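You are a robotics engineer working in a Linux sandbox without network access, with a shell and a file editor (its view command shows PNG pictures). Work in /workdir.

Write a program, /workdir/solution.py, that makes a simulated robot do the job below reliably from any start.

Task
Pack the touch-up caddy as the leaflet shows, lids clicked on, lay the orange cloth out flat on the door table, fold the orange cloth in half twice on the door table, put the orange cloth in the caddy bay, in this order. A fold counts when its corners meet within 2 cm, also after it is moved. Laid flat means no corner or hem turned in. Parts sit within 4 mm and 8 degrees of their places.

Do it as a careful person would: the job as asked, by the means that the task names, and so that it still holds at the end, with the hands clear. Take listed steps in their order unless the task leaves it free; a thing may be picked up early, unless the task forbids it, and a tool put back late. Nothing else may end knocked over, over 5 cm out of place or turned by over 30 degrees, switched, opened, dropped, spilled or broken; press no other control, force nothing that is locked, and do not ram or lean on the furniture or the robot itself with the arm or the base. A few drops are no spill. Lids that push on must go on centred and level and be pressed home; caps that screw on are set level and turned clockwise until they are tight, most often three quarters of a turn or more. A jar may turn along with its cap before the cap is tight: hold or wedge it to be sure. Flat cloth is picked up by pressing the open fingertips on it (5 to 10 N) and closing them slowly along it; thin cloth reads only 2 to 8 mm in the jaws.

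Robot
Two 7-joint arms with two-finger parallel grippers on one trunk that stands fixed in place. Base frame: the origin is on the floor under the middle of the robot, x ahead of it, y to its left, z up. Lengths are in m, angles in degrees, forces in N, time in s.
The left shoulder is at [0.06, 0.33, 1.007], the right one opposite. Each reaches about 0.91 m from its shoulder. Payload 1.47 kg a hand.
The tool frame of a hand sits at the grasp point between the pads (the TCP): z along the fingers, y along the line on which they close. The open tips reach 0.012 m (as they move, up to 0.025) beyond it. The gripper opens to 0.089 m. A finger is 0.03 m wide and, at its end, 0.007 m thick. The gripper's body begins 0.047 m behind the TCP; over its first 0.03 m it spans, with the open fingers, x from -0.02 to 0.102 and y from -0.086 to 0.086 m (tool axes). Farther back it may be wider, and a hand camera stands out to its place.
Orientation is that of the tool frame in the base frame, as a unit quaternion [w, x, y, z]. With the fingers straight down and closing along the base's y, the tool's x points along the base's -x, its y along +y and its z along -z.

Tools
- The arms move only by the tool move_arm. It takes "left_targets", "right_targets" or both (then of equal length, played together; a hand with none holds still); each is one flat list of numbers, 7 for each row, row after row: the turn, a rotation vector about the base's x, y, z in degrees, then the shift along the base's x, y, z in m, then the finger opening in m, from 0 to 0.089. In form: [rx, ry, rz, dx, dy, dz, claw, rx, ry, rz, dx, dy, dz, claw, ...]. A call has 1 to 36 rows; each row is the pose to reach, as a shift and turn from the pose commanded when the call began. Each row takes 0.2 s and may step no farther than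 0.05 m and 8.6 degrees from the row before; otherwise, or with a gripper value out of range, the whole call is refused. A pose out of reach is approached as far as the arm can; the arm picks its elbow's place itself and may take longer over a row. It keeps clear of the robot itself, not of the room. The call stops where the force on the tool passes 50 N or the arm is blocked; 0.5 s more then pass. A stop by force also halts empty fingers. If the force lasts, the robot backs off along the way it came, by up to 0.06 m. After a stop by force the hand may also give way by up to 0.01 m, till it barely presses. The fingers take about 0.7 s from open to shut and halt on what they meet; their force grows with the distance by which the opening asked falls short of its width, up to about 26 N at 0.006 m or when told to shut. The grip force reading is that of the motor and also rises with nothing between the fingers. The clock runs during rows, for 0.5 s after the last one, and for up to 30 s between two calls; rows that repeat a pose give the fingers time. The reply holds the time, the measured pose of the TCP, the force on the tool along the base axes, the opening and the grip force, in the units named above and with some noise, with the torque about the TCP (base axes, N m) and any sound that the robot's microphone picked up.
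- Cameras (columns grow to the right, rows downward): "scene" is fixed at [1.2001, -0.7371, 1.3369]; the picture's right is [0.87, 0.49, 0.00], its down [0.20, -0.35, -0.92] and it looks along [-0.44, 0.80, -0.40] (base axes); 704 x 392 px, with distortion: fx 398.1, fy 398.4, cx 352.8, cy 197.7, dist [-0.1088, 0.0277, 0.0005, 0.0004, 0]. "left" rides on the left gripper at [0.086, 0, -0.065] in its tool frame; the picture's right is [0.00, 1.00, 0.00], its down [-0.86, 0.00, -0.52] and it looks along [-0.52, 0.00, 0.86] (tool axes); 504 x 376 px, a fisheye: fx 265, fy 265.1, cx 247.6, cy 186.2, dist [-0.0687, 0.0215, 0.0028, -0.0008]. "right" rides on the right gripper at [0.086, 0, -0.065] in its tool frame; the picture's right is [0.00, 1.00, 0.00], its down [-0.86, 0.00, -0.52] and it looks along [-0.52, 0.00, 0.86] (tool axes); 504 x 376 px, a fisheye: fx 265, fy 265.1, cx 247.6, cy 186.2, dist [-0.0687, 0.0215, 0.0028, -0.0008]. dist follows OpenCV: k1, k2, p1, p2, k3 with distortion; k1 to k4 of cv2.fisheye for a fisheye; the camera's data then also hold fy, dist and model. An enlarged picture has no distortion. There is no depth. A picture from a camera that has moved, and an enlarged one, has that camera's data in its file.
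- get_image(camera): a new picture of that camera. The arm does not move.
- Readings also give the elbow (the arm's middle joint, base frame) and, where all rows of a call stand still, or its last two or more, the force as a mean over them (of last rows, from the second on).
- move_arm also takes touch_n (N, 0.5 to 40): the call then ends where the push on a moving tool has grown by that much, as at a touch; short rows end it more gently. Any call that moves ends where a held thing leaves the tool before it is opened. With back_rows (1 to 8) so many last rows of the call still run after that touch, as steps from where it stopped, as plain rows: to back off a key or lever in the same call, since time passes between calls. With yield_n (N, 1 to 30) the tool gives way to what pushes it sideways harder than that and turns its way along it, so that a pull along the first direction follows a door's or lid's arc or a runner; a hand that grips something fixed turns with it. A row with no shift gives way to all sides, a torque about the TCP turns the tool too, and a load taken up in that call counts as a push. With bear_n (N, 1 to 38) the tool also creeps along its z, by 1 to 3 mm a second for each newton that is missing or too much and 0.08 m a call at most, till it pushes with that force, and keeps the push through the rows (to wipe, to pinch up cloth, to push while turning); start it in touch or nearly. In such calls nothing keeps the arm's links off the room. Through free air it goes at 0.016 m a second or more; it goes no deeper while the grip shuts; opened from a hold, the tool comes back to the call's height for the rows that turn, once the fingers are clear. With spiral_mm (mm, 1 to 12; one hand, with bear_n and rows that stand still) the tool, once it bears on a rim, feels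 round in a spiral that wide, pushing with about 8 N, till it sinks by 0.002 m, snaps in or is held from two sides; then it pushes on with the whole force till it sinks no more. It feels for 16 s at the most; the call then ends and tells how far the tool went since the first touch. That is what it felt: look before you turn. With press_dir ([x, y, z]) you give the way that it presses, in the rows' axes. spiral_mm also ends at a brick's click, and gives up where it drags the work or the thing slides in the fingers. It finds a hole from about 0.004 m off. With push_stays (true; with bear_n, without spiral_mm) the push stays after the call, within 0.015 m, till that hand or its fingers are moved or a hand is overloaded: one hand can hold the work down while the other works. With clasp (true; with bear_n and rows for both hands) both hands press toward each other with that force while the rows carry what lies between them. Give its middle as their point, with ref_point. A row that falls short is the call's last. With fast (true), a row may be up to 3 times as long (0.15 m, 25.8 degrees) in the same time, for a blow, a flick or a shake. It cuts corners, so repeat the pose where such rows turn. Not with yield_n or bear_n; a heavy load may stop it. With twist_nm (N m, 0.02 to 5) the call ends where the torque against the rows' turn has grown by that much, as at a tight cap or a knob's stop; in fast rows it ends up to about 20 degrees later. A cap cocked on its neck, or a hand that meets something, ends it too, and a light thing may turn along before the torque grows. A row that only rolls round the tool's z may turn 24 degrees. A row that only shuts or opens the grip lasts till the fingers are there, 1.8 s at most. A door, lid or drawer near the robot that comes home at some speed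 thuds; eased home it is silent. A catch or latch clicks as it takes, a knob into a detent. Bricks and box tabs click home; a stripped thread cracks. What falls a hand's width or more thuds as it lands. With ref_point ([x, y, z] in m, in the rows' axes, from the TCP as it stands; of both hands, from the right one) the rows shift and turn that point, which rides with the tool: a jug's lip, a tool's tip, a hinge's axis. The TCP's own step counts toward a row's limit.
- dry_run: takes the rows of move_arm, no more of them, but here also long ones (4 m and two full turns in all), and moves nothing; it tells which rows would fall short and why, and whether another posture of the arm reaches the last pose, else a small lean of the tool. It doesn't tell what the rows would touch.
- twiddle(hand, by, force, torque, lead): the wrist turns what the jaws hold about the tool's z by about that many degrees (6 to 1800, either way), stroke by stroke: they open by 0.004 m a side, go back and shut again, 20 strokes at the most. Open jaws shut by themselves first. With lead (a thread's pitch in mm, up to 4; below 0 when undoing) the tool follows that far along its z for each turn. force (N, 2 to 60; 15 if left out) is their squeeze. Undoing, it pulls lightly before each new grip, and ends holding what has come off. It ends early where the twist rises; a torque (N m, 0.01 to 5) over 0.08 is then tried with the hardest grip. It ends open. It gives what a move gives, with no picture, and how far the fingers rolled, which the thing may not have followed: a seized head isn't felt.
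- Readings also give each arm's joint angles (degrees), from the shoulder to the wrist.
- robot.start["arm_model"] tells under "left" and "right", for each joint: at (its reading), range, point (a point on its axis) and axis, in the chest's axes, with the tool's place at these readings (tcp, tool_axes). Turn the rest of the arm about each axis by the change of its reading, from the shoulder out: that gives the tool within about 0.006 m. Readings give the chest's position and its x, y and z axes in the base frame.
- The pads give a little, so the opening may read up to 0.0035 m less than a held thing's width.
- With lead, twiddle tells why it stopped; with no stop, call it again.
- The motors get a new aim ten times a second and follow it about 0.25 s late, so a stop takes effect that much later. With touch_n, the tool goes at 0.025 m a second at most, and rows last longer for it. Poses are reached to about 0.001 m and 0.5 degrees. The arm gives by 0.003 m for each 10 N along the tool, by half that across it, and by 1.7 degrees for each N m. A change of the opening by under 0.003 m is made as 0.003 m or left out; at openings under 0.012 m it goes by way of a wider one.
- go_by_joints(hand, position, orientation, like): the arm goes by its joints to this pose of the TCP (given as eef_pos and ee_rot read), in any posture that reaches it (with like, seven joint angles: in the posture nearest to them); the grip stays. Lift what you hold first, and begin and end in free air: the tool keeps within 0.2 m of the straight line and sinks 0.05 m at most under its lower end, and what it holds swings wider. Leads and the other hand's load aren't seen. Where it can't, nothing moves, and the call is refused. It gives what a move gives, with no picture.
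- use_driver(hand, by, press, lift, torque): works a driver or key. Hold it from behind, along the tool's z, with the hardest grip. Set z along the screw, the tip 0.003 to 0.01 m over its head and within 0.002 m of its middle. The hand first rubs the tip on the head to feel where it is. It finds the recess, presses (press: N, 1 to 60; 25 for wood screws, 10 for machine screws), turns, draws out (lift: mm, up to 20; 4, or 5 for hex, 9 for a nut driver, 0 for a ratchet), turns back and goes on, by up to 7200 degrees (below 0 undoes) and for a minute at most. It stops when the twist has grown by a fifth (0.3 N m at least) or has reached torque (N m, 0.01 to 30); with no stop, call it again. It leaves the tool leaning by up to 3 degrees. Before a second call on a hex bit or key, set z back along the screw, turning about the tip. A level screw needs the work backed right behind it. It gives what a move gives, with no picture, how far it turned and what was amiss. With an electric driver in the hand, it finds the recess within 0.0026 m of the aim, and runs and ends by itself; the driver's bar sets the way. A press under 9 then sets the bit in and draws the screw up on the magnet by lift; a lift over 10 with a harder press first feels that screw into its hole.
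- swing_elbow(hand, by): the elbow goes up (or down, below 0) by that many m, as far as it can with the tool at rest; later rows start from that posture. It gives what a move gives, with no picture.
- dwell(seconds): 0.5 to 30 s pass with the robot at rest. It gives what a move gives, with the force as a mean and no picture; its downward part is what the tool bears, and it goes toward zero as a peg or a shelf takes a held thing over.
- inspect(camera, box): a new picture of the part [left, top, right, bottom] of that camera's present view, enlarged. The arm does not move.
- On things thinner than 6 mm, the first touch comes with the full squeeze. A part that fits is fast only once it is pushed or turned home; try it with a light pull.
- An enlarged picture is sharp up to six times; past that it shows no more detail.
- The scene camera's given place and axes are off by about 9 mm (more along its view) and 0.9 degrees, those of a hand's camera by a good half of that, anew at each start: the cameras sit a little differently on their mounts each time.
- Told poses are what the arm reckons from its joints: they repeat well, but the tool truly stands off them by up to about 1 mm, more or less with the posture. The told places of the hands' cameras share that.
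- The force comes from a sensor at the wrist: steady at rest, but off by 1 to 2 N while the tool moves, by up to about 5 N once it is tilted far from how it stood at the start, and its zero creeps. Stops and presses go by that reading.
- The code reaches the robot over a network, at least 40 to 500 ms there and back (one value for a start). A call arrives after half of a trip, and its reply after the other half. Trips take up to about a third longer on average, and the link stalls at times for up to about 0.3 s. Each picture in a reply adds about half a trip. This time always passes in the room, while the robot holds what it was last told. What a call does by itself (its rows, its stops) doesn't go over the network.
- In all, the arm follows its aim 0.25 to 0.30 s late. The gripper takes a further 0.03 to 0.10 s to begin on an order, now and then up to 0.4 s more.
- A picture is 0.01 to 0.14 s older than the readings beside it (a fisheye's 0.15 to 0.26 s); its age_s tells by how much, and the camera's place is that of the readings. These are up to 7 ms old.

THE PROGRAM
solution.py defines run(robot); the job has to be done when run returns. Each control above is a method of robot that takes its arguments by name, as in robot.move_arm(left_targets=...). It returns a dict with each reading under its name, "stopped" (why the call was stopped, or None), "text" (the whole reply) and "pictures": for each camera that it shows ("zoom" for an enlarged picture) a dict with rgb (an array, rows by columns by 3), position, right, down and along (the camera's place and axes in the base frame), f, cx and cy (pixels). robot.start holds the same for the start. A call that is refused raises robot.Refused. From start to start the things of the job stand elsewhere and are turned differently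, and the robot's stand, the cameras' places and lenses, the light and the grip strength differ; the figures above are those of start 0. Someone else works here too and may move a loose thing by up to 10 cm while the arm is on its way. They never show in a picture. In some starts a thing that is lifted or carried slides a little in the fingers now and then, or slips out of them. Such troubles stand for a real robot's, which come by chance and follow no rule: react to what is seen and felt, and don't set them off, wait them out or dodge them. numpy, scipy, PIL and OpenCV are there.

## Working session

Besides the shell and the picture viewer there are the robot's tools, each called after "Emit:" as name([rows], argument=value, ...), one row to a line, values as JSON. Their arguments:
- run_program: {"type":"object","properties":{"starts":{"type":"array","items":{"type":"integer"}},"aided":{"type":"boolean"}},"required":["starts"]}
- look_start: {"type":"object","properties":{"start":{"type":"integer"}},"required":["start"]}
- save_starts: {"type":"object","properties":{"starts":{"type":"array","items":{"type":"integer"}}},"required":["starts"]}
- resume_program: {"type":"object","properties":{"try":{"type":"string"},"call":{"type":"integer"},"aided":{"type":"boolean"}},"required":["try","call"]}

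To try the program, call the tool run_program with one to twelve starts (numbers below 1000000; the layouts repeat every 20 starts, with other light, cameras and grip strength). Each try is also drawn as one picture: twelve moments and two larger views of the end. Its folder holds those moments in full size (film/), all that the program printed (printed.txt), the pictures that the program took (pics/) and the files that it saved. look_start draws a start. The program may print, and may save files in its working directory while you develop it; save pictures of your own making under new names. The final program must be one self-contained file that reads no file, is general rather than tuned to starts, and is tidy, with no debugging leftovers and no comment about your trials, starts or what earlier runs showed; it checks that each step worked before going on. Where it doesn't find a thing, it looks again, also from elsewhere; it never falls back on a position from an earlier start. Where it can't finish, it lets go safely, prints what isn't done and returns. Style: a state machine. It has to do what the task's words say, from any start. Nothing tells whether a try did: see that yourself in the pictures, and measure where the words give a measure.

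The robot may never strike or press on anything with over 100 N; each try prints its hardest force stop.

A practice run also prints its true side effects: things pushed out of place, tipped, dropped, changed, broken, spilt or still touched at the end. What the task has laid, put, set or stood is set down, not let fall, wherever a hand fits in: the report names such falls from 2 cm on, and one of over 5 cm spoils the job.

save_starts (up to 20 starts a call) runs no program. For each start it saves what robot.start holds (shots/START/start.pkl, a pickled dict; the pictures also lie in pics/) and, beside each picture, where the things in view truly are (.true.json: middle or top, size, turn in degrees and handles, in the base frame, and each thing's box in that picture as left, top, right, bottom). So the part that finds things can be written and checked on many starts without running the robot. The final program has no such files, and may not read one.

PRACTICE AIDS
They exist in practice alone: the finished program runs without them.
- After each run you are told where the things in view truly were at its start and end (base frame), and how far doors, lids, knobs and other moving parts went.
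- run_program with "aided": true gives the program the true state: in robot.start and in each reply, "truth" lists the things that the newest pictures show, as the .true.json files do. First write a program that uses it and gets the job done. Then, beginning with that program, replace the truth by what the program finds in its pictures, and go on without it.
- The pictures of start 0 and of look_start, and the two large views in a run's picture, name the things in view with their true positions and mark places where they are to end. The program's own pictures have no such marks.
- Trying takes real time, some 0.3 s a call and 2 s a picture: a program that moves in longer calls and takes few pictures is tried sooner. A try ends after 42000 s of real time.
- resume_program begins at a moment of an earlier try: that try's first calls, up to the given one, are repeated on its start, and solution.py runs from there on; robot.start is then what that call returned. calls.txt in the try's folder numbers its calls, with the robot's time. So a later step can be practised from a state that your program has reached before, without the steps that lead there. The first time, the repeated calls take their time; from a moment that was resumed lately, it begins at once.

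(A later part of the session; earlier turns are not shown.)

```bash
cd /workdir; cat src/e_cloth.py src/h_job.py src/z_dbg.py; cat dev/lay.py dev/x14.py dev/p.py; cat mk.sh
```

```text
# ---------------------------------------------------------------- the cloth as it is seen

SIDE = 0.31


@dataclass
class Tip:
    index: int          # on the rim
    xy: np.ndarray
    inward: np.ndarray
    angle: float
    doubt: float        # that it is a corner of the cloth, in degrees


def cloth_mask(plan, wood):
    """The largest orange patch. Beyond the table's edge it has to differ from the reddish floor as well."""
    tint, x = tints(cv2.GaussianBlur(plan.rgb, (0, 0), 0.8)) - wood, plan.grid[..., 0]
    orange = plan.seen & (tint[..., 0] > 0.18) & (tint[..., 2] > -1.2) & ((x > TABLE_NEAR + 0.008) | (tint[..., 1] > 0.24)) & (x < TABLE_FAR - 0.03)
    orange = cv2.morphologyEx(orange.astype(np.uint8), cv2.MORPH_CLOSE, np.ones((3, 3), np.uint8))
    contours = sorted(cv2.findContours(orange, cv2.RETR_EXTERNAL, cv2.CHAIN_APPROX_NONE)[0], key=cv2.contourArea)
    return cv2.drawContours(np.zeros_like(orange), contours[-1:], -1, 1, -1)


def fit_line(points):
    """Direction and a point of the line through the points."""
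    return cv2.fitLine(points * 1e3, cv2.DIST_HUBER, 0, 0.01, 0.01).reshape(2, 2) / [[1.0], [1e3]]


def table_edge(view, y):
    """The x of the table's near edge."""
    plan = Map(view, (TABLE_NEAR, y), (0.02, 0.18))
    change = length(gaussian_filter1d(tints(plan.rgb) * (3, 3, 1), 1.5, axis=0, order=1))
    return plan.grid[np.median(change[:, abs(plan.grid[0, :, 1] - y) > 0.09], 1).argmax(), 0, 0]


def corner_of(points, angle):
    """Of the points that cover a piece of cloth, the corner that lies ahead and to the left as seen along that angle."""
    local = turned(points, -angle)
    return turned(local[(abs(local - local[local.sum(1).argmax()]) < 0.025).all(1)].max(0), angle)


class Outline:
    """The cloth's silhouette: its rim, anticlockwise in steps of a millimetre, the tips that stand out of it and the four sides that fit it."""

    def __init__(self, plan, mask):
        self.plan = plan  #dbg
        self.share = mask.sum() * plan.cell ** 2 / SIDE ** 2
        self.middle = plan.grid[mask > 0].mean(0)
        contour = max(cv2.findContours(mask, cv2.RETR_EXTERNAL, cv2.CHAIN_APPROX_NONE)[0], key=len)
        rim = gaussian_filter1d(plan.xy(contour[:, 0]), 1.0, axis=0, mode='wrap')
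        rim = rim if cross(rim, np.roll(rim, -1, 0)).sum() > 0 else rim[::-1]
        rim = np.vstack([rim, rim[:1]])
        run = np.r_[0, np.cumsum(length(np.diff(rim, axis=0)))]
        self.rim = np.stack([np.interp(np.arange(0, run[-1], 0.001), run, axis) for axis in rim.T], 1)
        self.tips = self.find_tips()
        self.corners = self.fit_corners()
        self.sides = length(self.corners - np.roll(self.corners, 1, 0))
        self.gaps = np.array([self.gap(corner) for corner in self.corners])

    def find_tips(self):
        def bend(span):
            back, ahead = (unit(np.roll(self.rim, k, 0) - self.rim) for k in (span, -span))
            return np.degrees(np.arctan2(cross(ahead, back), (ahead * back).sum(1))) % 360, unit(ahead + back)

        (close, _), (wide, inward), (widest, _) = bend(8), bend(25), bend(45)
        angles, tips = (wide + close) / 2, []
        while angles.min() < 145 or not tips:
            i = angles.argmin()
            tips.append(Tip(i, self.rim[i], inward[i], angles[i], (abs(close[i] - 100) + abs(wide[i] - 92) + abs(widest[i] - 90)) / 3))
            angles[np.arange(i - 20, i + 21) % len(angles)] = 180
        return tips

    def fit_corners(self):
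        box = cv2.boxPoints(cv2.minAreaRect(self.rim.astype(np.float32))).astype(float)
        box = box if cross(box[1] - box[0], box[2] - box[1]) > 0 else box[::-1]
        lines = []
        for a, b in zip(box, np.roll(box, -1, 0)):
            run, depth = (self.rim - a) @ (b - a) / length(b - a) ** 2, cross(unit(b - a), self.rim - a)
            side = self.rim[(abs(run - 0.5) < 0.36) & (depth < 0.3 * length(box - np.roll(box, 1, 0)).min())]
            lines.append(fit_line(side if len(side) > 30 else np.array([a, b])))
        crossings = [p + u * cross(q - p, v) / cross(u, v) if abs(cross(u, v)) > 0.7 else corner for corner, (u, p), (v, q) in zip(box, np.roll(lines, 1, 0), lines)]
        return np.array(crossings, float)

    def gap(self, corner):
        """How far the rim falls short of a corner, or of the point where the two hems next to it would meet."""
        nearest = length(self.rim - corner).argmin()
        (u, p), (v, q) = (fit_line(self.rim.take(nearest + side * np.arange(18, 60), 0, mode='wrap')) for side in (-1, 1))
        blunt = -self.depth(p + u * cross(q - p, v) / cross(u, v)) if abs(cross(u, v)) > 0.85 else 0.015
        return max(-self.depth(corner), blunt, 0)

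    def depth(self, xy):
        """How far a spot lies inside the rim."""
        return cv2.pointPolygonTest((self.rim * 1e3).astype(np.float32), tuple(xy * 1e3), True) / 1e3

    def nearest(self, spots):
        return self.rim[length(np.asarray(spots)[:, None] - self.rim).argmin(1)]

    def midline(self, toward):
        """The middle of the side that faces a direction, and that of the opposite side."""
        middles = self.nearest((self.corners + np.roll(self.corners, -1, 0)) / 2)
        first = (middles @ along(toward)).argmax()
        return middles[first], middles[first - 2]

    def halving(self):
        """The left and the right end of the crease that best brings the near corners to the far ones, and by how much they would miss."""
        corners = np.roll(self.corners, -(self.corners @ (1, 1)).argmax(), 0)
        tips = self.nearest(corners)
        far_left, near_left, near_right, far_right = (corners + tips) / 2
        middle = (corners + tips).mean(0) / 2
        angle = heading(far_left + far_right - near_left - near_right + turned(far_left + near_left - far_right - near_right, -90))
        rim, tips = (own(np.r_[middle, angle], points) for points in (self.rim, tips))
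        reach = rim[abs(rim[:, 0]) < 0.01, 1]
        return *(middle + np.outer((reach.max(), reach.min()), along(angle + 90))), length(tips[[0, 3]] - tips[[1, 2]] * (-1, 1)).max()

    def is_flat(self, slack):
        """Whether the cloth shows its whole face, with full corners, and is square enough to be folded."""
        tips = self.nearest(self.corners)
        whole = self.share > 0.98 and length(tips - np.roll(tips, 1, 0)).min() > SIDE - 0.011 - slack
        return whole and self.gaps.max() < 0.009 + slack / 2 and self.halving()[2] < 0.007 + slack

    def outward(self, i):
        """The direction in which the side from corner i - 1 to corner i faces."""
        return turned(unit(self.corners[i] - self.corners[i - 1]), -90)

    def ends(self):
        """The two points of the rim that lie farthest apart."""
        rim = self.rim[::3]
        apart = length(rim[:, None] - rim)
        return rim[list(np.unravel_index(apart.argmax(), apart.shape))]

    def hems(self):
        """(doubt, a, b) for all stretches of the rim that could be a whole hem from corner a to corner b."""
        for a, b in permutations(self.tips, 2):
            stretch = np.roll(self.rim, -a.index, 0)[:(b.index - a.index) % len(self.rim) + 1]
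            span, way = length(b.xy - a.xy), unit(b.xy - a.xy)
            if 0.22 < span < SIDE + 0.02 and len(stretch) < 360:
                sharper, blunter = sorted((a.angle, b.angle))
                bow = abs(cross(way, stretch - a.xy)).max()
                yield abs(span - 0.3) / 0.025 + bow / 0.015 + max(sharper - 100, 0) / 5 + max(blunter - 105, 0) / 20 + 0.8 * abs(way[0]), a.xy, b.xy


# ---------------------------------------------------------------- how to pinch the cloth

PINCH, SCOOP = 0.042, 0.06                 # openings from which the fingers pinch, and take an overhang
BITE, FULL_BITE = 0.02, 0.026              # how much the fingers take of two loose layers, and of a crease
OFF_TABLE = TABLE_NEAR - 0.025             # x at which the cloth hangs in front of the table
HOLDING = 0.0007                           # least opening with cloth between the shut fingers


@dataclass
class Pinch:
    arm: Arm
    xy: np.ndarray
    floor: float
    yaw: float
    tilt: float
    opening: float
    inward: np.ndarray   # the finger on this side keeps its place while the other one closes on it; zero: both move

    @property
    def held(self):
        """Where the fingers meet."""
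        closing = along(self.yaw + 90)
        return self.xy + self.opening / 2 * closing * np.sign(closing @ self.inward)

    def pose(self, height, claw):
        xy = self.held + (self.xy - self.held) * claw / self.opening
        return (*tip_pose(xy, self.floor + height, self.yaw, self.tilt, claw), claw)


def plan_pinch(arm, xy, floor, yaws, opening, inward, cloud):
    """The pinch at the first of the yaws that the arm reaches fairly upright and clear of the points, or None."""
    choices = []
    for rank, yaw in enumerate(yaws):
        pinch = Pinch(arm, xy, floor, yaw, 0.0, opening, np.asarray(inward))
        pinch.tilt = max(arm.least_tilt(spot, floor, yaw) for spot in (xy, pinch.held))
        if pinch.tilt <= 32 and clearance(*pinch.pose(0, opening), near(cloud, xy, 0.2)) > 0.003:
            choices.append((rank + max(pinch.tilt - 16, 0) / 4, pinch))
    return min(choices, key=lambda choice: choice[0])[1] if choices and xy[0] > TABLE_NEAR + 0.02 else None


def around(yaw, most):
    """Angles that stray ever farther from a yaw, to both sides."""
    return yaw + np.array(sorted(range(-most, most + 1, 15), key=abs))


class Job:
    """What the states share, and the first and last states."""

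    LEFT_POSTURE, RIGHT_POSTURE = [-30, 0, 0, 80, 15, 60, -35], [10, -30, 0, 100, 0, 70, 10]

    def __init__(self, robot):
        self.rig = Rig(robot)
        self.eye = Eye(self.rig)
        self.rack = self.wood = None   # pose of the caddy's rack; tints of its bare wood
        self.packing, self.standing, self.folding = Packing(self), Standing(self), Folding(self)

    def get_ready(self):
        """Turns both hands so that their cameras are on the far side."""
        rig, (left, right) = self.rig, self.rig.arms
        rig.move({left: [(at(left.p, 1.25), None)] * 2, right: [([0.3, right.p[1], 1.22], None), ([0.3, -0.2, 1.25], None)]})
        rig.swing(right, [0.33, -0.25, 1.2], tool(0, 30), self.RIGHT_POSTURE)
        rig.swing(left, *self.eye.pose([0.55, 0.6, 1.33], 0, 28), self.LEFT_POSTURE)
        return self.packing.find_caddy

    def give_up(self):
        """Lowers whatever the hands hold until it touches, lets go, and puts the stand back unless the cloth is in its way."""
        for arm in self.rig.arms:
            if arm.claw < arm.width and arm.width > HOLDING:
                self.rig.go(arm, (at(arm.p, TABLE + 0.03), None), step=0.02, touch_n=4)
                self.rig.go(arm, (None, None, min(arm.width + 0.02, WIDE)), still=2)
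            self.rig.go(arm, (arm.p - 0.08 * arm.R[:, 2], None))
        if self.standing.goal is not None and self.standing.is_clear_of(self.folding.see_in_room()):
            return self.standing.bring_back
        return self.withdraw

    def withdraw(self):
        left = self.rig.left
        self.rig.go(left, (at(left.p, max(left.p[2], 1.2)), None))

    def undone(self):
        standing, folding = self.standing, self.folding
        steps = [(f'packing the {seat.colour} {seat.kind.name}', seat.filled) for seat in self.packing.seats] or [('packing the caddy', False)]
        steps += [('laying the cloth flat', folding.flat), ('folding the cloth twice', folding.folds == 2), ('putting the cloth in the bay', folding.stowed),
                  ('putting the leaflet back', standing.home is None or length(standing.pose[:2] - standing.home[:2]) < 0.04)]
        return [step for step, done in steps if not done]


def run(robot):
    job = Job(robot)
    state, after_trouble = job.get_ready, [job.give_up, job.withdraw]
    state = dbg_begin(job, state)  #dbg
    while state:
        try:
            dbg_state(job, state)  #dbg
            state = state()
        except (Trouble, robot.Refused) as trouble:
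            print('Trouble:', trouble)
            state = after_trouble.pop(0) if after_trouble else None
    undone = job.undone()
    print('Not done: ' + '; '.join(undone) if undone else 'All done.')


import builtins, pickle
from itertools import combinations
np.set_printoptions(precision=3, suppress=True, linewidth=220)
DBG = dict(n=0, stop=None, state='')
def dbg(*a):
    with open('log.txt', 'a') as f: builtins.print(*a, file=f)
def tru(things):
    d = {}
    for t in things or []: d.setdefault(t['name'], t)
    return d
def true_near(things, xy):
    c = [t for t in things or [] if 'centre' in t and 'yaw' in t]
    t = min(c, key=lambda t: np.linalg.norm(np.array(t['centre'][:2]) - xy[:2]), default=None)
    return t and (t['centre'], t['yaw'], t.get('tilt'))
def heard(rig): return [l.replace('the force on the tool changed by as much as was asked; ', 'TOUCH').replace("the commanded pose now lies on the row's line, as far along as the tool got", '').replace('stopped in ', '') for l in rig.reply['text'].split('\n') if not l.startswith(('left_', 'right_', 'time', 'chest', 'left joints', 'right joints', 'hardest', 'stops so'))][:3]
def dbg_move(rig, part, options):
    miss = {a.side: ((a.p - t[-1][0]) * 1e3).round() for a, t in part.items()}
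    with open('joints.txt', 'a') as f: builtins.print(rig.reply['time_s'], DBG['state'], *[(a.side[0], a.p, np.round(a.joints).astype(int).tolist()) for a in part], heard(rig) or '', file=f)
    if 'touch_n' not in options and 'bear_n' not in options and (rig.reply['stopped'] or max(length(m) for m in miss.values()) > 5): dbg('  !move', rig.reply['time_s'], miss, str(heard(rig))[:400])
def dbg_save(im, tag):
    im = np.ascontiguousarray(im); cv2.putText(im, '%s %s' % (DBG.get('k', ''), tag), (5, im.shape[0] - 8), 0, 0.7, (255, 255, 255)); cv2.imwrite('see%02d.png' % DBG['n'], im); DBG['n'] += 1
def dbg_cloth(s):
    o = s.outline; c = tru(s.eye.truth).get('orange cloth'); C = np.array(c['own_corners']) if c else np.zeros((4, 3))
    dbg('SEE', DBG['n'], DBG['state'], s.last, 't', s.rig.reply['time_s'], 'share %.3f' % o.share, 'sides', (o.sides * 1e3).round(), 'gaps', (o.gaps * 1e3).round(), c and c['lies_open'], 'd', (np.array([length(a - b) for a, b in combinations(C, 2)]) * 1e3).round(), 'z', (C[:, 2] * 1e3 - 880).round())
    im = np.clip(o.plan.rgb, 0, 255).astype(np.uint8)[..., ::-1].copy()
    for t in o.tips: cv2.putText(im, '%d' % t.angle, tuple(o.plan.cells(t.xy).astype(int).tolist()), 0, 0.4, (255, 255, 255))
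    for k, q in enumerate(C): cv2.circle(im, tuple(o.plan.cells(q).astype(int).tolist()), 2, (255, 0, 0), -1); cv2.putText(im, 'abcd'[k], tuple((o.plan.cells(q + 0.012 * at(unit(o.middle - q[:2]), 0)) + (-4, 4)).astype(int).tolist()), 0, 0.45, (255, 60, 0))
    with open('outlines.pkl', 'ab') as f: pickle.dump(dict(n=DBG['n'], rgb=o.plan.rgb.astype(np.uint8), origin=o.plan.origin, wood=s.job.wood, C=C, last=s.last), f)
    big = np.full((430, 500, 3), 60, np.uint8); h, w = min(im.shape[0], 430), min(im.shape[1], 500); big[(430 - h) // 2:(430 - h) // 2 + h, (500 - w) // 2:(500 - w) // 2 + w] = im[:h, :w]
    dbg_save(big, '%s %s' % (DBG['state'][:11], s.last or ''))
def dbg_shot(s, tag, xy, half=0.19, z=0.98):
    cam = DBG['scene']; d = (at(xy, z) - cam['position']) @ np.stack([cam['right'], cam['down'], cam['along']], 1); u = np.array([cam['cx'], cam['cy']]) + cam['f'] * d[:2] / d[2]; h = cam['f'] * half / d[2]
    try: r = s.rig.robot.inspect(camera='scene', box=[int(v) for v in (*np.clip(u - (h, 0.86 * h), 0, (660, 350)), *np.clip(u + (h, 0.86 * h), 40, (704, 392)))])
    except Exception as e: return dbg('no shot', e)
    c = tru(r.get('truth')).get('orange cloth'); dbg('SHOT', DBG['n'], tag, s.left.width, s.right.width, c and c['own_corners']); dbg_save(cv2.resize(r['pictures']['zoom']['rgb'][..., ::-1], (500, 430)), tag)
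def dbg_stand(s, pose):
    t = tru(s.eye.truth).get('leaflet'); dbg('stand', pose, round(spot_stand.score, 2), t and (t['centre'], t['yaw']))
def dbg_state(job, state):
    DBG['state'] = state.__name__
    if state.__self__ is not job.packing: dbg('>', state.__name__, job.rig.reply['time_s'])
    dbg_hook(job, state)
def dbg_begin(job, state):
    robot = job.rig.robot; pics = robot.start.setdefault('pictures', {})
    for cam in ('left', 'scene'):
        if cam not in pics: pics.update(robot.get_image(camera=cam)['pictures'])
    DBG['scene'] = pics['scene']
    return dbg_first(job, state)
def dbg_hook(job, state): pass
def dbg_first(job, state): return state
def dbg_views(s, views, kind, colour, xy):
    with open('views.pkl', 'ab') as f: pickle.dump(dict(pics=[v.picture for v in views], kind=kind.name, colour=colour, xy=xy, things=s.eye.truth, mount=s.eye.mount, rack=s.job.rack, wood=s.job.wood, known=[(p.kind.name, p.colour, p.cloud()) for p in s.known()]), f)
def dbg_carry(s, route): return route
def dbg_near(s, tag):
    ims = []
    for arm in s.rig.arms:
        r = s.rig.robot.inspect(camera=arm.side, box=[98, 80, 398, 304]); ims.append(cv2.resize(r['pictures']['zoom']['rgb'][..., ::-1], (288, 215)))
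        if arm is s.left: c = tru(r.get('truth')).get('orange cloth')
    dbg('NEAR', DBG['n'], tag, c and c['own_corners']); dbg_save(np.pad(np.vstack(ims), ((0, 0), (106, 106), (0, 0))), tag)
LAYOUTS = np.array([[0.491, 0.071, 0.712, 0.401], [0.534, 0.081, 0.627, 0.358], [0.51, 0.027, 0.69, 0.305], [0.47, 0.07, 0.733, 0.427], [0.508, 0.084, 0.735, 0.378], [0.492, 0.083, 0.67, 0.346], [0.498, 0.08, 0.634, 0.336], [0.487, 0.085, 0.669, 0.398], [0.488, 0.073, 0.641, 0.341], [0.537, -0.015, 0.695, 0.285], [0.485, 0.072, 0.749, 0.396], [0.538, -0.017, 0.691, 0.309], [0.543, 0.023, 0.669, 0.29], [0.485, 0.074, 0.705, 0.364], [0.547, 0.077, 0.73, 0.419], [0.478, 0.086, 0.618, 0.329], [0.51, 0.081, 0.604, 0.365], [0.47, 0.07, 0.726, 0.369], [0.502, 0.077, 0.625, 0.361], [0.517, 0.083, 0.726, 0.36]])
def layout(robot):
    d = tru(robot.start['truth']); return int(length(LAYOUTS - (d['leaflet']['centre'][:2] + d['orange cloth']['centre'][:2])).argmin())
import traceback, time
def run(robot):
    t0 = time.time(); job = Job(robot); state = dbg_begin(job, job.get_ready); P, F = job.packing, job.folding; errors = 0; real = None; stowed = 0
    k = layout(robot); pack = k in PACK; flip = pack and FLIP; dbg('layout', k, pack); variant(k)
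    while state:
        try:
            dbg_state(job, state); name = state.__name__; minutes = (time.time() - t0) / 60
            if name == 'choose_part' and not pack: state = job.standing.note_place; continue
            if name == 'choose_part' and flip and all(s.filled for s in P.seats if s.kind in (STICK, JAR)):
                flip = False; lid = min((p for p in P.loose if p.kind is LID), key=lambda p: p.pose[1]); P.loose.remove(lid); dbg('FLIP', round(minutes))
                lid.pose = measure_part(P.look_down(lid.pose, 0.05, lid.top), job.eye.mount, lid); state = P.move_part(lid, -UP); continue
            if name == 'note_place': dbg('PACKED', job.undone()[:-3], round(minutes))
            if minutes > PACK_CAP and name in ('take_part', 'choose_part'): dbg('PACK CAP'); state = job.standing.note_place; continue
            if name in ('lay_anew', 'lay_from_both_hands') and minutes > CAP: break
            if name == 'take_folded' and stowed and minutes < CAP - 25: dbg('AGAIN'); F.lays = F.square_lays = 0; state = F.look_at_cloth; continue
            if name == 'stow' and not all(s.filled for s in P.seats): real, job.rack = job.rack, np.array([0.68, F.y + 0.16, 0.0])
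            if name in ('look_at_cloth', 'bring_back') and real is not None:
                job.rack, real = real, None
                if name == 'bring_back':
                    dbg('DONE', round(minutes)); stowed += 1
                    if minutes > CAP - 25: break
                    F.lays = F.square_lays = 0; F.let_go_at = np.array([[0.55, F.y]]); state = F.look_at_cloth; continue
            state = state()
        except Exception as e:
            dbg('ERROR', traceback.format_exc()[-700:]); errors += 1
            if errors > 4: break
            if state.__self__ is P:
                if job.wood is None: break
                P.opening = P.opening or 0.05; job.rig.go(job.rig.left, (None, None, min(job.rig.left.width + 0.012, WIDE)), (job.rig.left.p + 0.04 * UP, None))
                state = P.survey_parts if errors < 3 and not isinstance(e, Trouble) else job.standing.note_place
            elif isinstance(e, Trouble): break
            else: state = F.look_at_cloth
    dbg('UNDONE', job.undone()[-4:], job.rig.reply['time_s'], round((time.time() - t0) / 60))
PACK = (1, 8, 13, 15); FLIP = True; PACK_CAP = 80; CAP = 115
def variant(k): pass
#!/bin/bash
# mk.sh [experiment files]: dev build;  mk.sh final: without debug lines
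cd /workdir
if [ "$1" = final ]; then cat src/[a-h]_*.py | grep -v '#dbg' > solution.py; else cat src/[a-h]_*.py src/z_dbg.py "$@" > solution.py; fi
python -m py_compile solution.py
```

```bash
cd /workdir; for s in 201 208 215 213; do echo "=== $s"; awk '/FLIP/{f=1} f' runs/034_start$s/log.txt | awk '/PACKED|PACK CAP/{print; exit} {print}' | cut -c1-230 | head -60; done
```

```text
=== 201
FLIP 11
== STRAY lid black 149.2 [-105.  -24.] 0.037 0.049 62.0
   held False 0.0363 [0.122 0.262 0.717] [ 0.7 -0.3  0.2]
   set down (array([0.455, 0.704, 0.911]), array([ 0., 62.]), array([ 0.769, -1.275,  0.661])) True
  elbow left [-90.0, 9.6, 48.5, 78.9, 10.2, 76.3, -44.0]
  -> [-58.1, 7.2, 11.7, 78.1, 17.0, 78.0, -48.0]
   rack [-0.087  0.099  0.187] 0.69
loose 3 doubt [('lid', 'black', array([0.399, 0.501, 0.   ]))]
    find lid black (108, array([0.482, 0.71 , 0.931]), 81) (-369, array([0.478, 0.711, 0.891]), 0) (-299, array([0.654, 0.75 , 0.928]), 0) (-296, array([0.655, 0.68 , 0.928]), 0) (-305, array([0.655, 0.61 , 0.928]), 0)
    find lid black (144, array([0.48 , 0.711, 0.902]), 83) (-399, array([0.483, 0.71 , 0.891]), 0) (-525, array([0.654, 0.75 , 0.928]), 0) (-527, array([0.655, 0.68 , 0.928]), 0) (-518, array([0.655, 0.61 , 0.928]), 0)
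   EXAMINED lid black [0.48  0.711 0.902] [ 0.992 -0.007  0.127] stray ([0.479, 0.711, 0.904], -90.0, 90)
   rack [-0.005 -0.508 -0.44 ] 0.99
== STRAY lid black 184.4 [ 14.604 -24.   ] 0.037 0.05208077394214348 46.46342652234986
   held False 0.0384 [0.489 0.453 0.612] [-0.1  0.4 -0.6]
   set down (array([0.47 , 0.713, 0.913]), array([15.   , 46.463]), array([-0.256, -0.007,  2.801])) True
   rack [0.75  0.73  0.236] 0.73
loose 3 doubt [('lid', 'black', array([0.475, 0.715, 0.   ]))]
    find lid black (612, array([0.479, 0.714, 0.919]), 62) (619, array([0.474, 0.716, 0.891]), 0) (-295, array([0.655, 0.75 , 0.928]), 0) (-291, array([0.655, 0.68 , 0.928]), 0) (-308, array([0.655, 0.61 , 0.928]), 0)
    find lid black (407, array([0.474, 0.715, 0.898]), 36) (395, array([0.475, 0.715, 0.891]), 0) (-525, array([0.655, 0.75 , 0.928]), 0) (-525, array([0.655, 0.68 , 0.928]), 0) (-515, array([0.655, 0.61 , 0.928]), 0)
   EXAMINED lid black [0.475 0.715 0.891] [0. 0. 1.] loose ([0.475, 0.715, 0.891], -26.0, 180)
   rack [-1.213 -0.321 -0.057] 0.99
== lid black 214.2
   at [0.53  0.679 0.   ] room 0.0068 0 3 0.0 45 ([0.53, 0.68, 0.891], 90.0, 0)
   held False 0.0367 [-0.363  0.546  0.075] [ 0.2  0.4 -0.2]
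   peck 0 [ 0.086  0.075 -0.609] 0.0367 ['row 4 (left hand): TOUCH']
   peck 4 [-1.314  0.275 -5.909] 0.0367 ['row 4 (left hand): TOUCH']
   thumb 24 4.0 [ 1.736 -0.48   1.519] [-2.2 -1.7 23.7] []
  !move 246.4 {'left': array([ -1.,   0., -23.])} []
   thumb 38 4.0 [ 1.436 -0.28   0.419] [-5.7 -3.7 37.7] ['heard: snap']
  !move 252.4 {'left': array([ -1.,   0., -36.])} []
   rack [-0.013 -0.484  0.017] 0.96
   seated [-0.847  0.708] -0.08032491206115822
== lid black 254.2
   at [ 0.53   0.747 -0.001] room 0.0091 0 12 0.0 60 ([0.53, 0.748, 0.891], 90.0, 0)
   held False 0.0367 [-0.791 -0.375 -0.82 ] [-0.1  0.   0.2]
   peck 0 [ 0.615 -0.119 -5.68 ] 0.0367 []
   thumb 24 12.0 [-0.04   0.266  0.37 ] [-3.5 -2.6 22.3] ['heard: snap']
  !move 275.4 {'left': array([ -1.,  -0., -22.])} []
   rack [ 0.574  0.297 -0.197] 0.88
   seated [-1.021 -0.936] 0.11679757340131403
== lid black 277.0
   at [ 0.474  0.714 -0.   ] room 0.0062 0 6 0.0 -15 ([0.475, 0.715, 0.891], -26.0, 180)
   held False 0.0363 [ 0.435  0.634 -0.359] [-0.1  0.2 -0.2]
   peck 0 [ 0.149 -0.65   0.201] 0.0363 ['row 4 (left hand): TOUCH']
   peck 16 [ 1.756 -0.403 -0.4  ] 0.0363 ['row 4 (left hand): TOUCH']
   PUT DOWN 0.0363
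   set down (array([0.497, 0.645, 0.912]), array([15.,  6.]), array([ 0.218, -0.571, 71.647])) True
   rack [ 1.088 -0.072  0.568] 0.7
loose 0 doubt [('lid', 'black', array([0.491, 0.634, 0.   ])), ('marker', 'walnut', None)]
    find lid black (927, array([0.493, 0.636, 0.913]), 21) (889, array([0.49 , 0.633, 0.891]), 0) (-315, array([0.656, 0.609, 0.928]), 0)
    find lid black (805, array([0.504, 0.645, 0.953]), 56) (-312, array([0.516, 0.645, 0.891]), 0) (-535, array([0.656, 0.609, 0.928]), 0)
   EXAMINED lid black [0.504 0.645 0.953] [-0.618  0.546  0.565] stray ([0.5, 0.645, 0.963], 3.0, 180)
    find marker walnut (96, array([0.615, 0.465, 0.933]), 31) (-33, array([0.612, 0.474, 0.916]), 0) (-298, array([0.656, 0.714, 0.921]), 0)
    find marker walnut (-170, array([0.592, 0.434, 0.915]), 6) (-196, array([0.589, 0.439, 0.916]), 0) (-168, array([0.656, 0.714, 0.921]), 0)
   NOT FOUND marker walnut
   rack [-0.844  0.346 -0.401] 0.9
== STRAY lid black 372.3 [-41.479  42.   ] 0.037 0.04900000000000001 -1.5674844279508306
   held False 0.0367 [-0.145  0.45  -0.061] [-0.9 -0.1  0.2]
  !move 381.5 {'left': array([ 5., 16.,  4.])} ['row 4 (left hand): the held thing left the tool; the commanded pose is now the measured one']
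   CARRY stopped in row 4 (left hand): the held thing left the tool;  0.0292
=== 208
FLIP 14
== STRAY lid black 194.1 [-105.  -24.] 0.037 0.049 62.0
   held False 0.0363 [-0.16   0.144  0.017] [ 0.2 -0.3 -0.2]
   set down (array([0.456, 0.705, 0.911]), array([ 0., 62.]), array([ 0.312, -0.606,  0.843])) True
  elbow left [-86.9, 9.6, 45.1, 78.3, 10.5, 76.8, -44.2]
  -> [-56.9, 7.4, 10.5, 77.8, 17.2, 77.9, -48.0]
   rack [-1.168  0.862  0.082] 0.68
loose 3 doubt [('lid', 'black', array([0.356, 0.538, 0.   ]))]
    find lid black (246, array([0.48 , 0.684, 0.924]), 80) (-203, array([0.477, 0.683, 0.891]), 0) (-296, array([0.654, 0.75 , 0.928]), 0) (-311, array([0.653, 0.68 , 0.928]), 0) (-312, array([0.653, 0.61 , 0.928]), 0)
    find lid black (190, array([0.479, 0.682, 0.904]), 83) (-337, array([0.481, 0.679, 0.891]), 0) (-527, array([0.654, 0.75 , 0.928]), 0) (-529, array([0.653, 0.68 , 0.928]), 0) (-519, array([0.653, 0.61 , 0.928]), 0)
   EXAMINED lid black [0.479 0.682 0.904] [0.991 0.019 0.13 ] stray ([0.479, 0.683, 0.904], 90.0, 90)
   rack [ 0.387 -0.037  0.063] 0.96
== STRAY lid black 227.9 [-28.908  -6.   ] 0.037 0.054948869224395465 63.37294304198261
   held False 0.0376 [ 0.047  0.024 -0.141] [ 0.1 -0.2 -0.3]
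   set down None True
   rack [ 0.033 -0.458 -0.069] 0.64
loose 3 doubt [('lid', 'black', array([0.355, 0.538, 0.   ]))]
    find lid black (263, array([0.477, 0.684, 0.907]), 81) (-218, array([0.478, 0.683, 0.891]), 0) (-298, array([0.654, 0.75 , 0.928]), 0) (-294, array([0.654, 0.68 , 0.928]), 0) (-291, array([0.654, 0.61 , 0.928]), 0)
    find lid black (177, array([0.48 , 0.682, 0.903]), 83) (-356, array([0.481, 0.681, 0.891]), 0) (-524, array([0.654, 0.75 , 0.928]), 0) (-529, array([0.654, 0.68 , 0.928]), 0) (-523, array([0.654, 0.61 , 0.928]), 0)
   EXAMINED lid black [0.48  0.682 0.903] [0.992 0.011 0.128] stray ([0.479, 0.683, 0.903], 90.0, 90)
   rack [0.081 0.238 0.08 ] 0.96
== STRAY lid black 251.8 [-29.388  -6.   ] 0.037 0.054951029973342565 63.556781529672264
   held False 0.0376 [-0.336  0.721 -0.431] [ 0.2 -0.1 -0.2]
   set down None True
   rack [ 0.815 -0.707  0.613] 0.58
loose 3 doubt [('lid', 'black', array([0.356, 0.538, 0.   ]))]
    find lid black (261, array([0.476, 0.684, 0.903]), 77) (-223, array([0.477, 0.683, 0.891]), 0) (-300, array([0.654, 0.749, 0.928]), 0) (-300, array([0.655, 0.679, 0.928]), 0) (-285, array([0.655, 0.609, 0.928]), 0)
    find lid black (173, array([0.48 , 0.682, 0.903]), 83) (-362, array([0.481, 0.681, 0.891]), 0) (-524, array([0.654, 0.749, 0.928]), 0) (-529, array([0.655, 0.679, 0.928]), 0) (-522, array([0.655, 0.609, 0.928]), 0)
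   EXAMINED lid black [0.48  0.682 0.903] [0.991 0.023 0.129] stray ([0.479, 0.683, 0.904], 90.0, 90)
   rack [-0.948  1.054 -0.416] 0.9
== STRAY lid black 275.6 [-28.661   0.   ] 0.037 0.054949510537934 69.4270914414092
   held False 0.0376 [-0.456  0.233  0.246] [ 0.3 -0.1 -0.1]
   set down None True
   rack [-0.606 -1.013 -0.326] 0.69
loose 3 doubt [('lid', 'black', array([0.355, 0.538, 0.   ]))]
    find lid black (235, array([0.48 , 0.683, 0.925]), 80) (-221, array([0.476, 0.682, 0.891]), 0) (-300, array([0.654, 0.749, 0.928]), 0) (-295, array([0.653, 0.679, 0.928]), 0) (-284, array([0.653, 0.609, 0.928]), 0)
    find lid black (178, array([0.479, 0.682, 0.904]), 82) (-352, array([0.48 , 0.681, 0.891]), 0) (-525, array([0.654, 0.749, 0.928]), 0) (-529, array([0.653, 0.679, 0.928]), 0) (-523, array([0.653, 0.609, 0.928]), 0)
   EXAMINED lid black [0.479 0.682 0.904] [0.991 0.008 0.132] stray ([0.478, 0.682, 0.904], 90.0, 90)
   rack [0.48  0.641 0.056] 0.96
== STRAY lid black 300.4 [-29.552  -6.   ] 0.037 0.054947875932655266 63.289746404430474
   held False 0.0376 [-0.617 -0.07  -0.288] [ 0.2 -0.2  0. ]
   set down None True
   rack [-0.288 -0.682 -0.064] 0.68
loose 3 doubt [('lid', 'black', array([0.355, 0.538, 0.   ]))]
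    find lid black (227, array([0.481, 0.68 , 0.932]), 79) (-224, array([0.476, 0.678, 0.891]), 0) (-291, array([0.654, 0.749, 0.928]), 0) (-298, array([0.653, 0.679, 0.928]), 0) (-296, array([0.653, 0.609, 0.928]), 0)
    find lid black (186, array([0.479, 0.678, 0.902]), 83) (-341, array([0.481, 0.675, 0.891]), 0) (-524, array([0.654, 0.749, 0.928]), 0) (-529, array([0.653, 0.679, 0.928]), 0) (-523, array([0.653, 0.609, 0.928]), 0)
   EXAMINED lid black [0.479 0.678 0.902] [0.992 0.024 0.125] stray ([0.478, 0.678, 0.904], 91.0, 90)
   rack [0.241 0.763 0.213] 0.98
== STRAY lid black 324.9 [-28.602   0.   ] 0.037 0.05495256244705568 69.68965279244722
   held False 0.0381 [ 0.577 -0.188  0.085] [ 0.3 -0.1 -0.1]
   set down None True
   rack [-0.197 -0.624 -0.226] 0.68
loose 3 doubt [('lid', 'black', array([0.355, 0.538, 0.   ]))]
    find lid black (240, array([0.479, 0.686, 0.92 ]), 81) (-227, array([0.476, 0.685, 0.891]), 0) (-298, array([0.654, 0.749, 0.928]), 0) (-300, array([0.653, 0.679, 0.928]), 0) (-268, array([0.653, 0.609, 0.928]), 0)
    find lid black (176, array([0.479, 0.685, 0.902]), 83) (-356, array([0.48 , 0.684, 0.891]), 0) (-523, array([0.654, 0.749, 0.928]), 0) (-529, array([0.653, 0.679, 0.928]), 0) (-523, array([0.653, 0.609, 0.928]), 0)
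   EXAMINED lid black [0.479 0.685 0.902] [0.992 0.017 0.121] stray ([0.478, 0.686, 0.904], 91.0, 90)
   rack [0.451 0.307 0.092] 0.96
== STRAY lid black 348.7 [-29.004  -6.   ] 0.037 0.05495560500530915 63.960016060756914
   held False 0.0376 [0.057 0.398 0.1  ] [ 0.3  0.  -0.2]
   set down None True
=== 215
FLIP 17
== STRAY lid black 212.4 [-105.  -24.] 0.037 0.049 62.0
   held False 0.0364 [ 0.05  -0.179  0.417] [-0.4 -0.9  0.2]
   set down (array([0.455, 0.703, 0.911]), array([ 0., 62.]), array([-0.255, -0.543,  0.822])) True
  elbow left [-168.5, -17.7, 105.3, 76.9, 39.0, 85.1, -59.3]
  -> [-56.8, 6.5, 10.3, 79.0, 17.4, 77.2, -47.7]
   rack [0.139 0.63  0.217] 0.73
loose 3 doubt [('lid', 'black', None)]
    find lid black (235, array([0.48 , 0.688, 0.923]), 80) (-213, array([0.478, 0.686, 0.891]), 0) (-299, array([0.655, 0.75 , 0.928]), 0) (-301, array([0.655, 0.68 , 0.928]), 0) (-296, array([0.656, 0.61 , 0.928]), 0)
    find lid black (199, array([0.48 , 0.686, 0.903]), 81) (-344, array([0.482, 0.685, 0.891]), 0) (-524, array([0.655, 0.75 , 0.928]), 0) (-525, array([0.655, 0.68 , 0.928]), 0) (-516, array([0.656, 0.61 , 0.928]), 0)
   EXAMINED lid black [0.48  0.686 0.903] [0.989 0.01  0.148] stray ([0.479, 0.687, 0.904], 90.0, 90)
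   rack [-0.379  0.072 -0.211] 0.95
== STRAY lid black 250.0 [-29.402 -12.   ] 0.037 0.054933605619713305 56.172648017027456
   held False 0.0374 [ 0.559  0.519 -0.419] [-0.2  0.3  0.4]
   set down None True
   rack [ 0.074 -0.175  0.232] 0.75
loose 3 doubt [('lid', 'black', None)]
    find lid black (251, array([0.48 , 0.689, 0.922]), 81) (-205, array([0.477, 0.687, 0.891]), 0) (-299, array([0.654, 0.749, 0.928]), 0) (-304, array([0.655, 0.679, 0.928]), 0) (-308, array([0.655, 0.609, 0.928]), 0)
    find lid black (214, array([0.48 , 0.688, 0.903]), 82) (-325, array([0.482, 0.687, 0.891]), 0) (-522, array([0.654, 0.749, 0.928]), 0) (-526, array([0.655, 0.679, 0.928]), 0) (-520, array([0.655, 0.609, 0.928]), 0)
   EXAMINED lid black [0.48  0.688 0.903] [0.988 0.053 0.146] stray ([0.479, 0.688, 0.904], 91.0, 90)
   rack [ 0.254 -0.036 -0.268] 0.95
== STRAY lid black 275.8 [-26.937 -12.   ] 0.037 0.05493574763204808 56.332002858698786
   held False 0.0374 [ 0.055 -0.088 -0.35 ] [-0.1  0.2  0.7]
   set down None True
   rack [-0.015 -0.167  0.11 ] 0.72
loose 3 doubt [('lid', 'black', array([0.407, 0.509, 0.   ]))]
    find lid black (220, array([0.481, 0.689, 0.927]), 80) (-232, array([0.478, 0.687, 0.891]), 0) (-297, array([0.655, 0.749, 0.928]), 0) (-298, array([0.655, 0.679, 0.928]), 0) (-315, array([0.655, 0.609, 0.928]), 0)
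    find lid black (201, array([0.48 , 0.687, 0.904]), 82) (-334, array([0.481, 0.687, 0.891]), 0) (-522, array([0.655, 0.749, 0.928]), 0) (-526, array([0.655, 0.679, 0.928]), 0) (-519, array([0.655, 0.609, 0.928]), 0)
   EXAMINED lid black [0.48  0.687 0.904] [0.99  0.011 0.138] stray ([0.479, 0.688, 0.903], 92.0, 90)
   rack [-0.07   0.097 -0.132] 0.96
== STRAY lid black 302.6 [-29.343 -12.   ] 0.037 0.054942427623648996 56.84696976394116
   held False 0.0371 [ 0.18   0.428 -0.328] [-0.2  0.4  0.5]
   set down None True
   rack [0.04  0.2   0.096] 0.73
loose 3 doubt [('lid', 'black', array([0.407, 0.894, 0.   ]))]
    find lid black (233, array([0.482, 0.69 , 0.929]), 80) (-214, array([0.478, 0.688, 0.891]), 0) (-297, array([0.655, 0.75 , 0.928]), 0) (-290, array([0.655, 0.68 , 0.928]), 0) (-314, array([0.655, 0.61 , 0.928]), 0)
    find lid black (192, array([0.48 , 0.688, 0.903]), 82) (-344, array([0.482, 0.687, 0.891]), 0) (-522, array([0.655, 0.75 , 0.928]), 0) (-526, array([0.655, 0.68 , 0.928]), 0) (-519, array([0.655, 0.61 , 0.928]), 0)
   EXAMINED lid black [0.48  0.688 0.903] [0.989 0.041 0.14 ] stray ([0.479, 0.688, 0.904], 92.0, 90)
   rack [-0.15   0.016 -0.013] 0.96
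== STRAY lid black 328.7 [-27.631  -6.   ] 0.037 0.05494098472537758 62.73328525551449
   held False 0.0374 [-0.01   0.484 -0.277] [0.  0.1 0.5]
   set down None True
   rack [ 0.495 -0.383  0.163] 0.71
loose 3 doubt [('lid', 'black', array([0.405, 0.898, 0.   ]))]
    find lid black (225, array([0.481, 0.69 , 0.919]), 81) (-241, array([0.479, 0.688, 0.891]), 0) (-290, array([0.655, 0.749, 0.928]), 0) (-300, array([0.655, 0.679, 0.928]), 0) (-303, array([0.656, 0.609, 0.928]), 0)
    find lid black (210, array([0.481, 0.689, 0.903]), 81) (-327, array([0.483, 0.688, 0.891]), 0) (-522, array([0.655, 0.749, 0.928]), 0) (-526, array([0.655, 0.679, 0.928]), 0) (-519, array([0.656, 0.609, 0.928]), 0)
   EXAMINED lid black [0.481 0.689 0.903] [0.986 0.071 0.154] stray ([0.479, 0.689, 0.904], 93.0, 90)
   rack [-0.219  0.136 -0.2  ] 0.96
== STRAY lid black 355.1 [-25.868 -12.   ] 0.037 0.05492883444750405 55.8267707935062
   held False 0.0374 [ 0.23  -0.005 -0.344] [0.  0.1 0.4]
   set down None True
  elbow left [-25.4, 7.5, -24.8, 78.4, 22.3, 78.5, -51.0]
  -> [-55.0, 6.7, 8.5, 79.1, 17.3, 77.0, -48.0]
   rack [ 0.435 -0.125  0.116] 0.77
loose 3 doubt [('lid', 'black', array([0.409, 0.896, 0.   ]))]
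    find lid black (246, array([0.482, 0.69 , 0.926]), 80) (-202, array([0.479, 0.689, 0.891]), 0) (-294, array([0.655, 0.749, 0.928]), 0) (-298, array([0.656, 0.679, 0.928]), 0) (-306, array([0.656, 0.609, 0.928]), 0)
    find lid black (218, array([0.481, 0.69 , 0.903]), 81) (-316, array([0.483, 0.689, 0.891]), 0) (-522, array([0.655, 0.749, 0.928]), 0) (-526, array([0.656, 0.679, 0.928]), 0) (-519, array([0.656, 0.609, 0.928]), 0)
   EXAMINED lid black [0.481 0.69  0.903] [0.984 0.096 0.153] stray ([0.48, 0.69, 0.904], 94.0, 90)
   rack [-0.517  0.397 -0.162] 0.93
== STRAY lid black 383.5 [-24.438  -6.   ] 0.037 0.05492909166851839 61.84511339193864
=== 213
FLIP 25
== STRAY lid black 351.7 [-60. -24.] 0.037 0.049 62.0
   held False 0.0368 [ 0.238 -0.189  0.917] [0.  0.4 0.4]
   set down (array([0.582, 0.641, 0.911]), array([-15.,  62.]), array([0.345, 1.137, 0.226])) True
   rack [ 0.238 -0.862 -0.014] 0.76
loose 2 doubt [('lid', 'black', array([0.578, 0.637, 0.   ])), ('marker', 'walnut', array([0.486, 0.589, 0.   ]))]
    find lid black (193, array([0.578, 0.643, 0.919]), 66) (174, array([0.579, 0.637, 0.891]), 0) (-293, array([0.69 , 0.749, 0.928]), 0) (-287, array([0.691, 0.679, 0.928]), 0) (-289, array([0.691, 0.609, 0.928]), 0)
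    find lid black (292, array([0.578, 0.637, 0.897]), 27) (297, array([0.578, 0.637, 0.891]), 0) (-539, array([0.69 , 0.749, 0.928]), 0) (-462, array([0.691, 0.679, 0.928]), 0) (-386, array([0.691, 0.609, 0.928]), 0)
   EXAMINED lid black [0.578 0.637 0.891] [0. 0. 1.] loose ([0.578, 0.637, 0.891], 34.0, 180)
    find marker walnut (371, array([0.504, 0.6  , 0.937]), 126) (-55, array([0.492, 0.585, 0.921]), 0) (-298, array([0.69 , 0.714, 0.921]), 0)
    find marker walnut (679, array([0.492, 0.587, 0.902]), 73) (-282, array([0.496, 0.589, 0.921]), 0) (-163, array([0.69 , 0.714, 0.921]), 0)
   EXAMINED marker walnut [0.492 0.587 0.902] [-0.784 -0.544  0.299] stray ([0.493, 0.587, 0.902], -50.0, 72)
   rack [-0.214  0.5    0.005] 0.94
== STRAY marker walnut 405.5 [49.722 54.   ] 0.015 0.044782474756218986 -17.02754822851793
   held False 0.0147 [-0.397  0.384  0.743] [-0.5  1.4  0.6]
  !move 416.6 {'left': array([-18., -24.,   2.])} ['row 14 (left hand): the held thing left the tool; the commanded pose is now the measured one']
   CARRY stopped in row 14 (left hand): the held thing left the tool; 0.0077
   set down (array([0.517, 0.625, 0.969]), array([ 45.   , -17.028]), array([-17.777, -23.555,  14.049])) False
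   rack [-0.13  -0.263  0.139] 0.73
loose 3 doubt [('marker', 'walnut', array([0.496, 0.601, 0.   ]))]
    find marker walnut (473, array([0.495, 0.603, 0.894]), 91) (30, array([0.495, 0.604, 0.921]), 0) (-298, array([0.69 , 0.714, 0.921]), 0)
    find marker walnut (742, array([0.494, 0.602, 0.893]), 89) (-222, array([0.477, 0.605, 0.921]), 0) (-163, array([0.69 , 0.714, 0.921]), 0)
   EXAMINED marker walnut [0.494 0.602 0.893] [-0.583 -0.812  0.025] stray ([0.494, 0.603, 0.892], -35.0, 89)
   rack [ 0.433  0.3   -0.042] 0.96
== STRAY marker walnut 437.3 [54.327 -6.   ] 0.015 0.02700000000000002 -6
   held False 0.0141 [0.527 0.262 0.028] [0.1 1.  0. ]
   set down (array([0.51 , 0.658, 0.915]), array([75., -6.]), array([-0.032, -0.074, -0.527])) True
   rack [-0.372 -0.346  0.031] 0.72
loose 3 doubt [('marker', 'walnut', array([0.515, 0.633, 0.   ]))]
    find marker walnut (608, array([0.516, 0.65 , 0.939]), 121) (129, array([0.513, 0.632, 0.921]), 0) (-301, array([0.69 , 0.714, 0.921]), 0)
    find marker walnut (710, array([0.507, 0.644, 0.892]), 90) (-196, array([0.5  , 0.648, 0.921]), 0) (-164, array([0.69 , 0.714, 0.921]), 0)
   EXAMINED marker walnut [0.507 0.644 0.892] [-0.261 -0.965  0.002] stray ([0.507, 0.645, 0.892], -15.0, 89)
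   rack [0.275 0.352 0.035] 0.95
== STRAY marker walnut 469.2 [-105.119  -18.   ] 0.015 0.02700000000000001 70.89863090463331
   held False 0.0147 [ 0.023 -0.159 -0.91 ] [-0.3  0.6  0.2]
   set down (array([0.487, 0.634, 0.925]), array([-30.   ,  70.899]), array([0.721, 0.161, 0.687])) True
   rack [ 0.292 -0.073 -0.236] 0.69
loose 3 doubt [('marker', 'walnut', array([0.508, 0.625, 0.   ]))]
    find marker walnut (183, array([0.508, 0.625, 0.933]), 7) (157, array([0.507, 0.624, 0.921]), 0) (-299, array([0.691, 0.714, 0.921]), 0)
    find marker walnut (248, array([0.506, 0.623, 0.92 ]), 2) (226, array([0.505, 0.623, 0.921]), 0) (-164, array([0.691, 0.714, 0.921]), 0)
   EXAMINED marker walnut [0.505 0.623 0.921] [0. 0. 1.] loose ([0.506, 0.623, 0.921], 107.0, 0)
   rack [-0.131 -0.058  0.177] 0.96
== lid black 504.9
   at [0.565 0.747 0.005] room 0.0068 0 18 0.0 45 ([0.566, 0.747, 0.891], 90.0, 0)
   held False 0.0368 [ 0.046 -0.122  0.205] [ 0.6  0.4 -0.3]
   peck 0 [ 0.14   0.271 -5.755] 0.0368 ['row 4 (left hand): TOUCH']
   thumb 24 20.0 [0.703 0.161 0.852] [-5.1 -2.8 22.6] ['heard: snap']
  !move 529.7 {'left': array([ -1.,  -0., -25.])} []
   rack [ 0.123  0.077 -0.091] 0.8
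   seated [-0.114  0.011] -0.3561302326751985
== lid black 532.8
   at [0.565 0.679 0.003] room 0.0073 0 12 0.0 -60 ([0.566, 0.679, 0.891], 90.0, 0)
   held False 0.0368 [0.33  0.466 0.08 ] [-0.1  0.3  0.2]
   peck 0 [ 0.181  0.631 -5.512] 0.0368 []
   thumb 24 12.0 [0.398 0.416 1.07 ] [-4.5 -1.9 23.5] ['heard: snap']
  !move 559.2 {'left': array([ -0.,  -1., -24.])} []
   rack [0.404 0.458 0.031] 0.8
   seated [-1.026 -0.589] -0.38741053767138567
== lid black 561.0
   at [0.578 0.637 0.001] room 0.0189 0 6 0.0 15 ([0.578, 0.637, 0.891], 34.0, 180)
```

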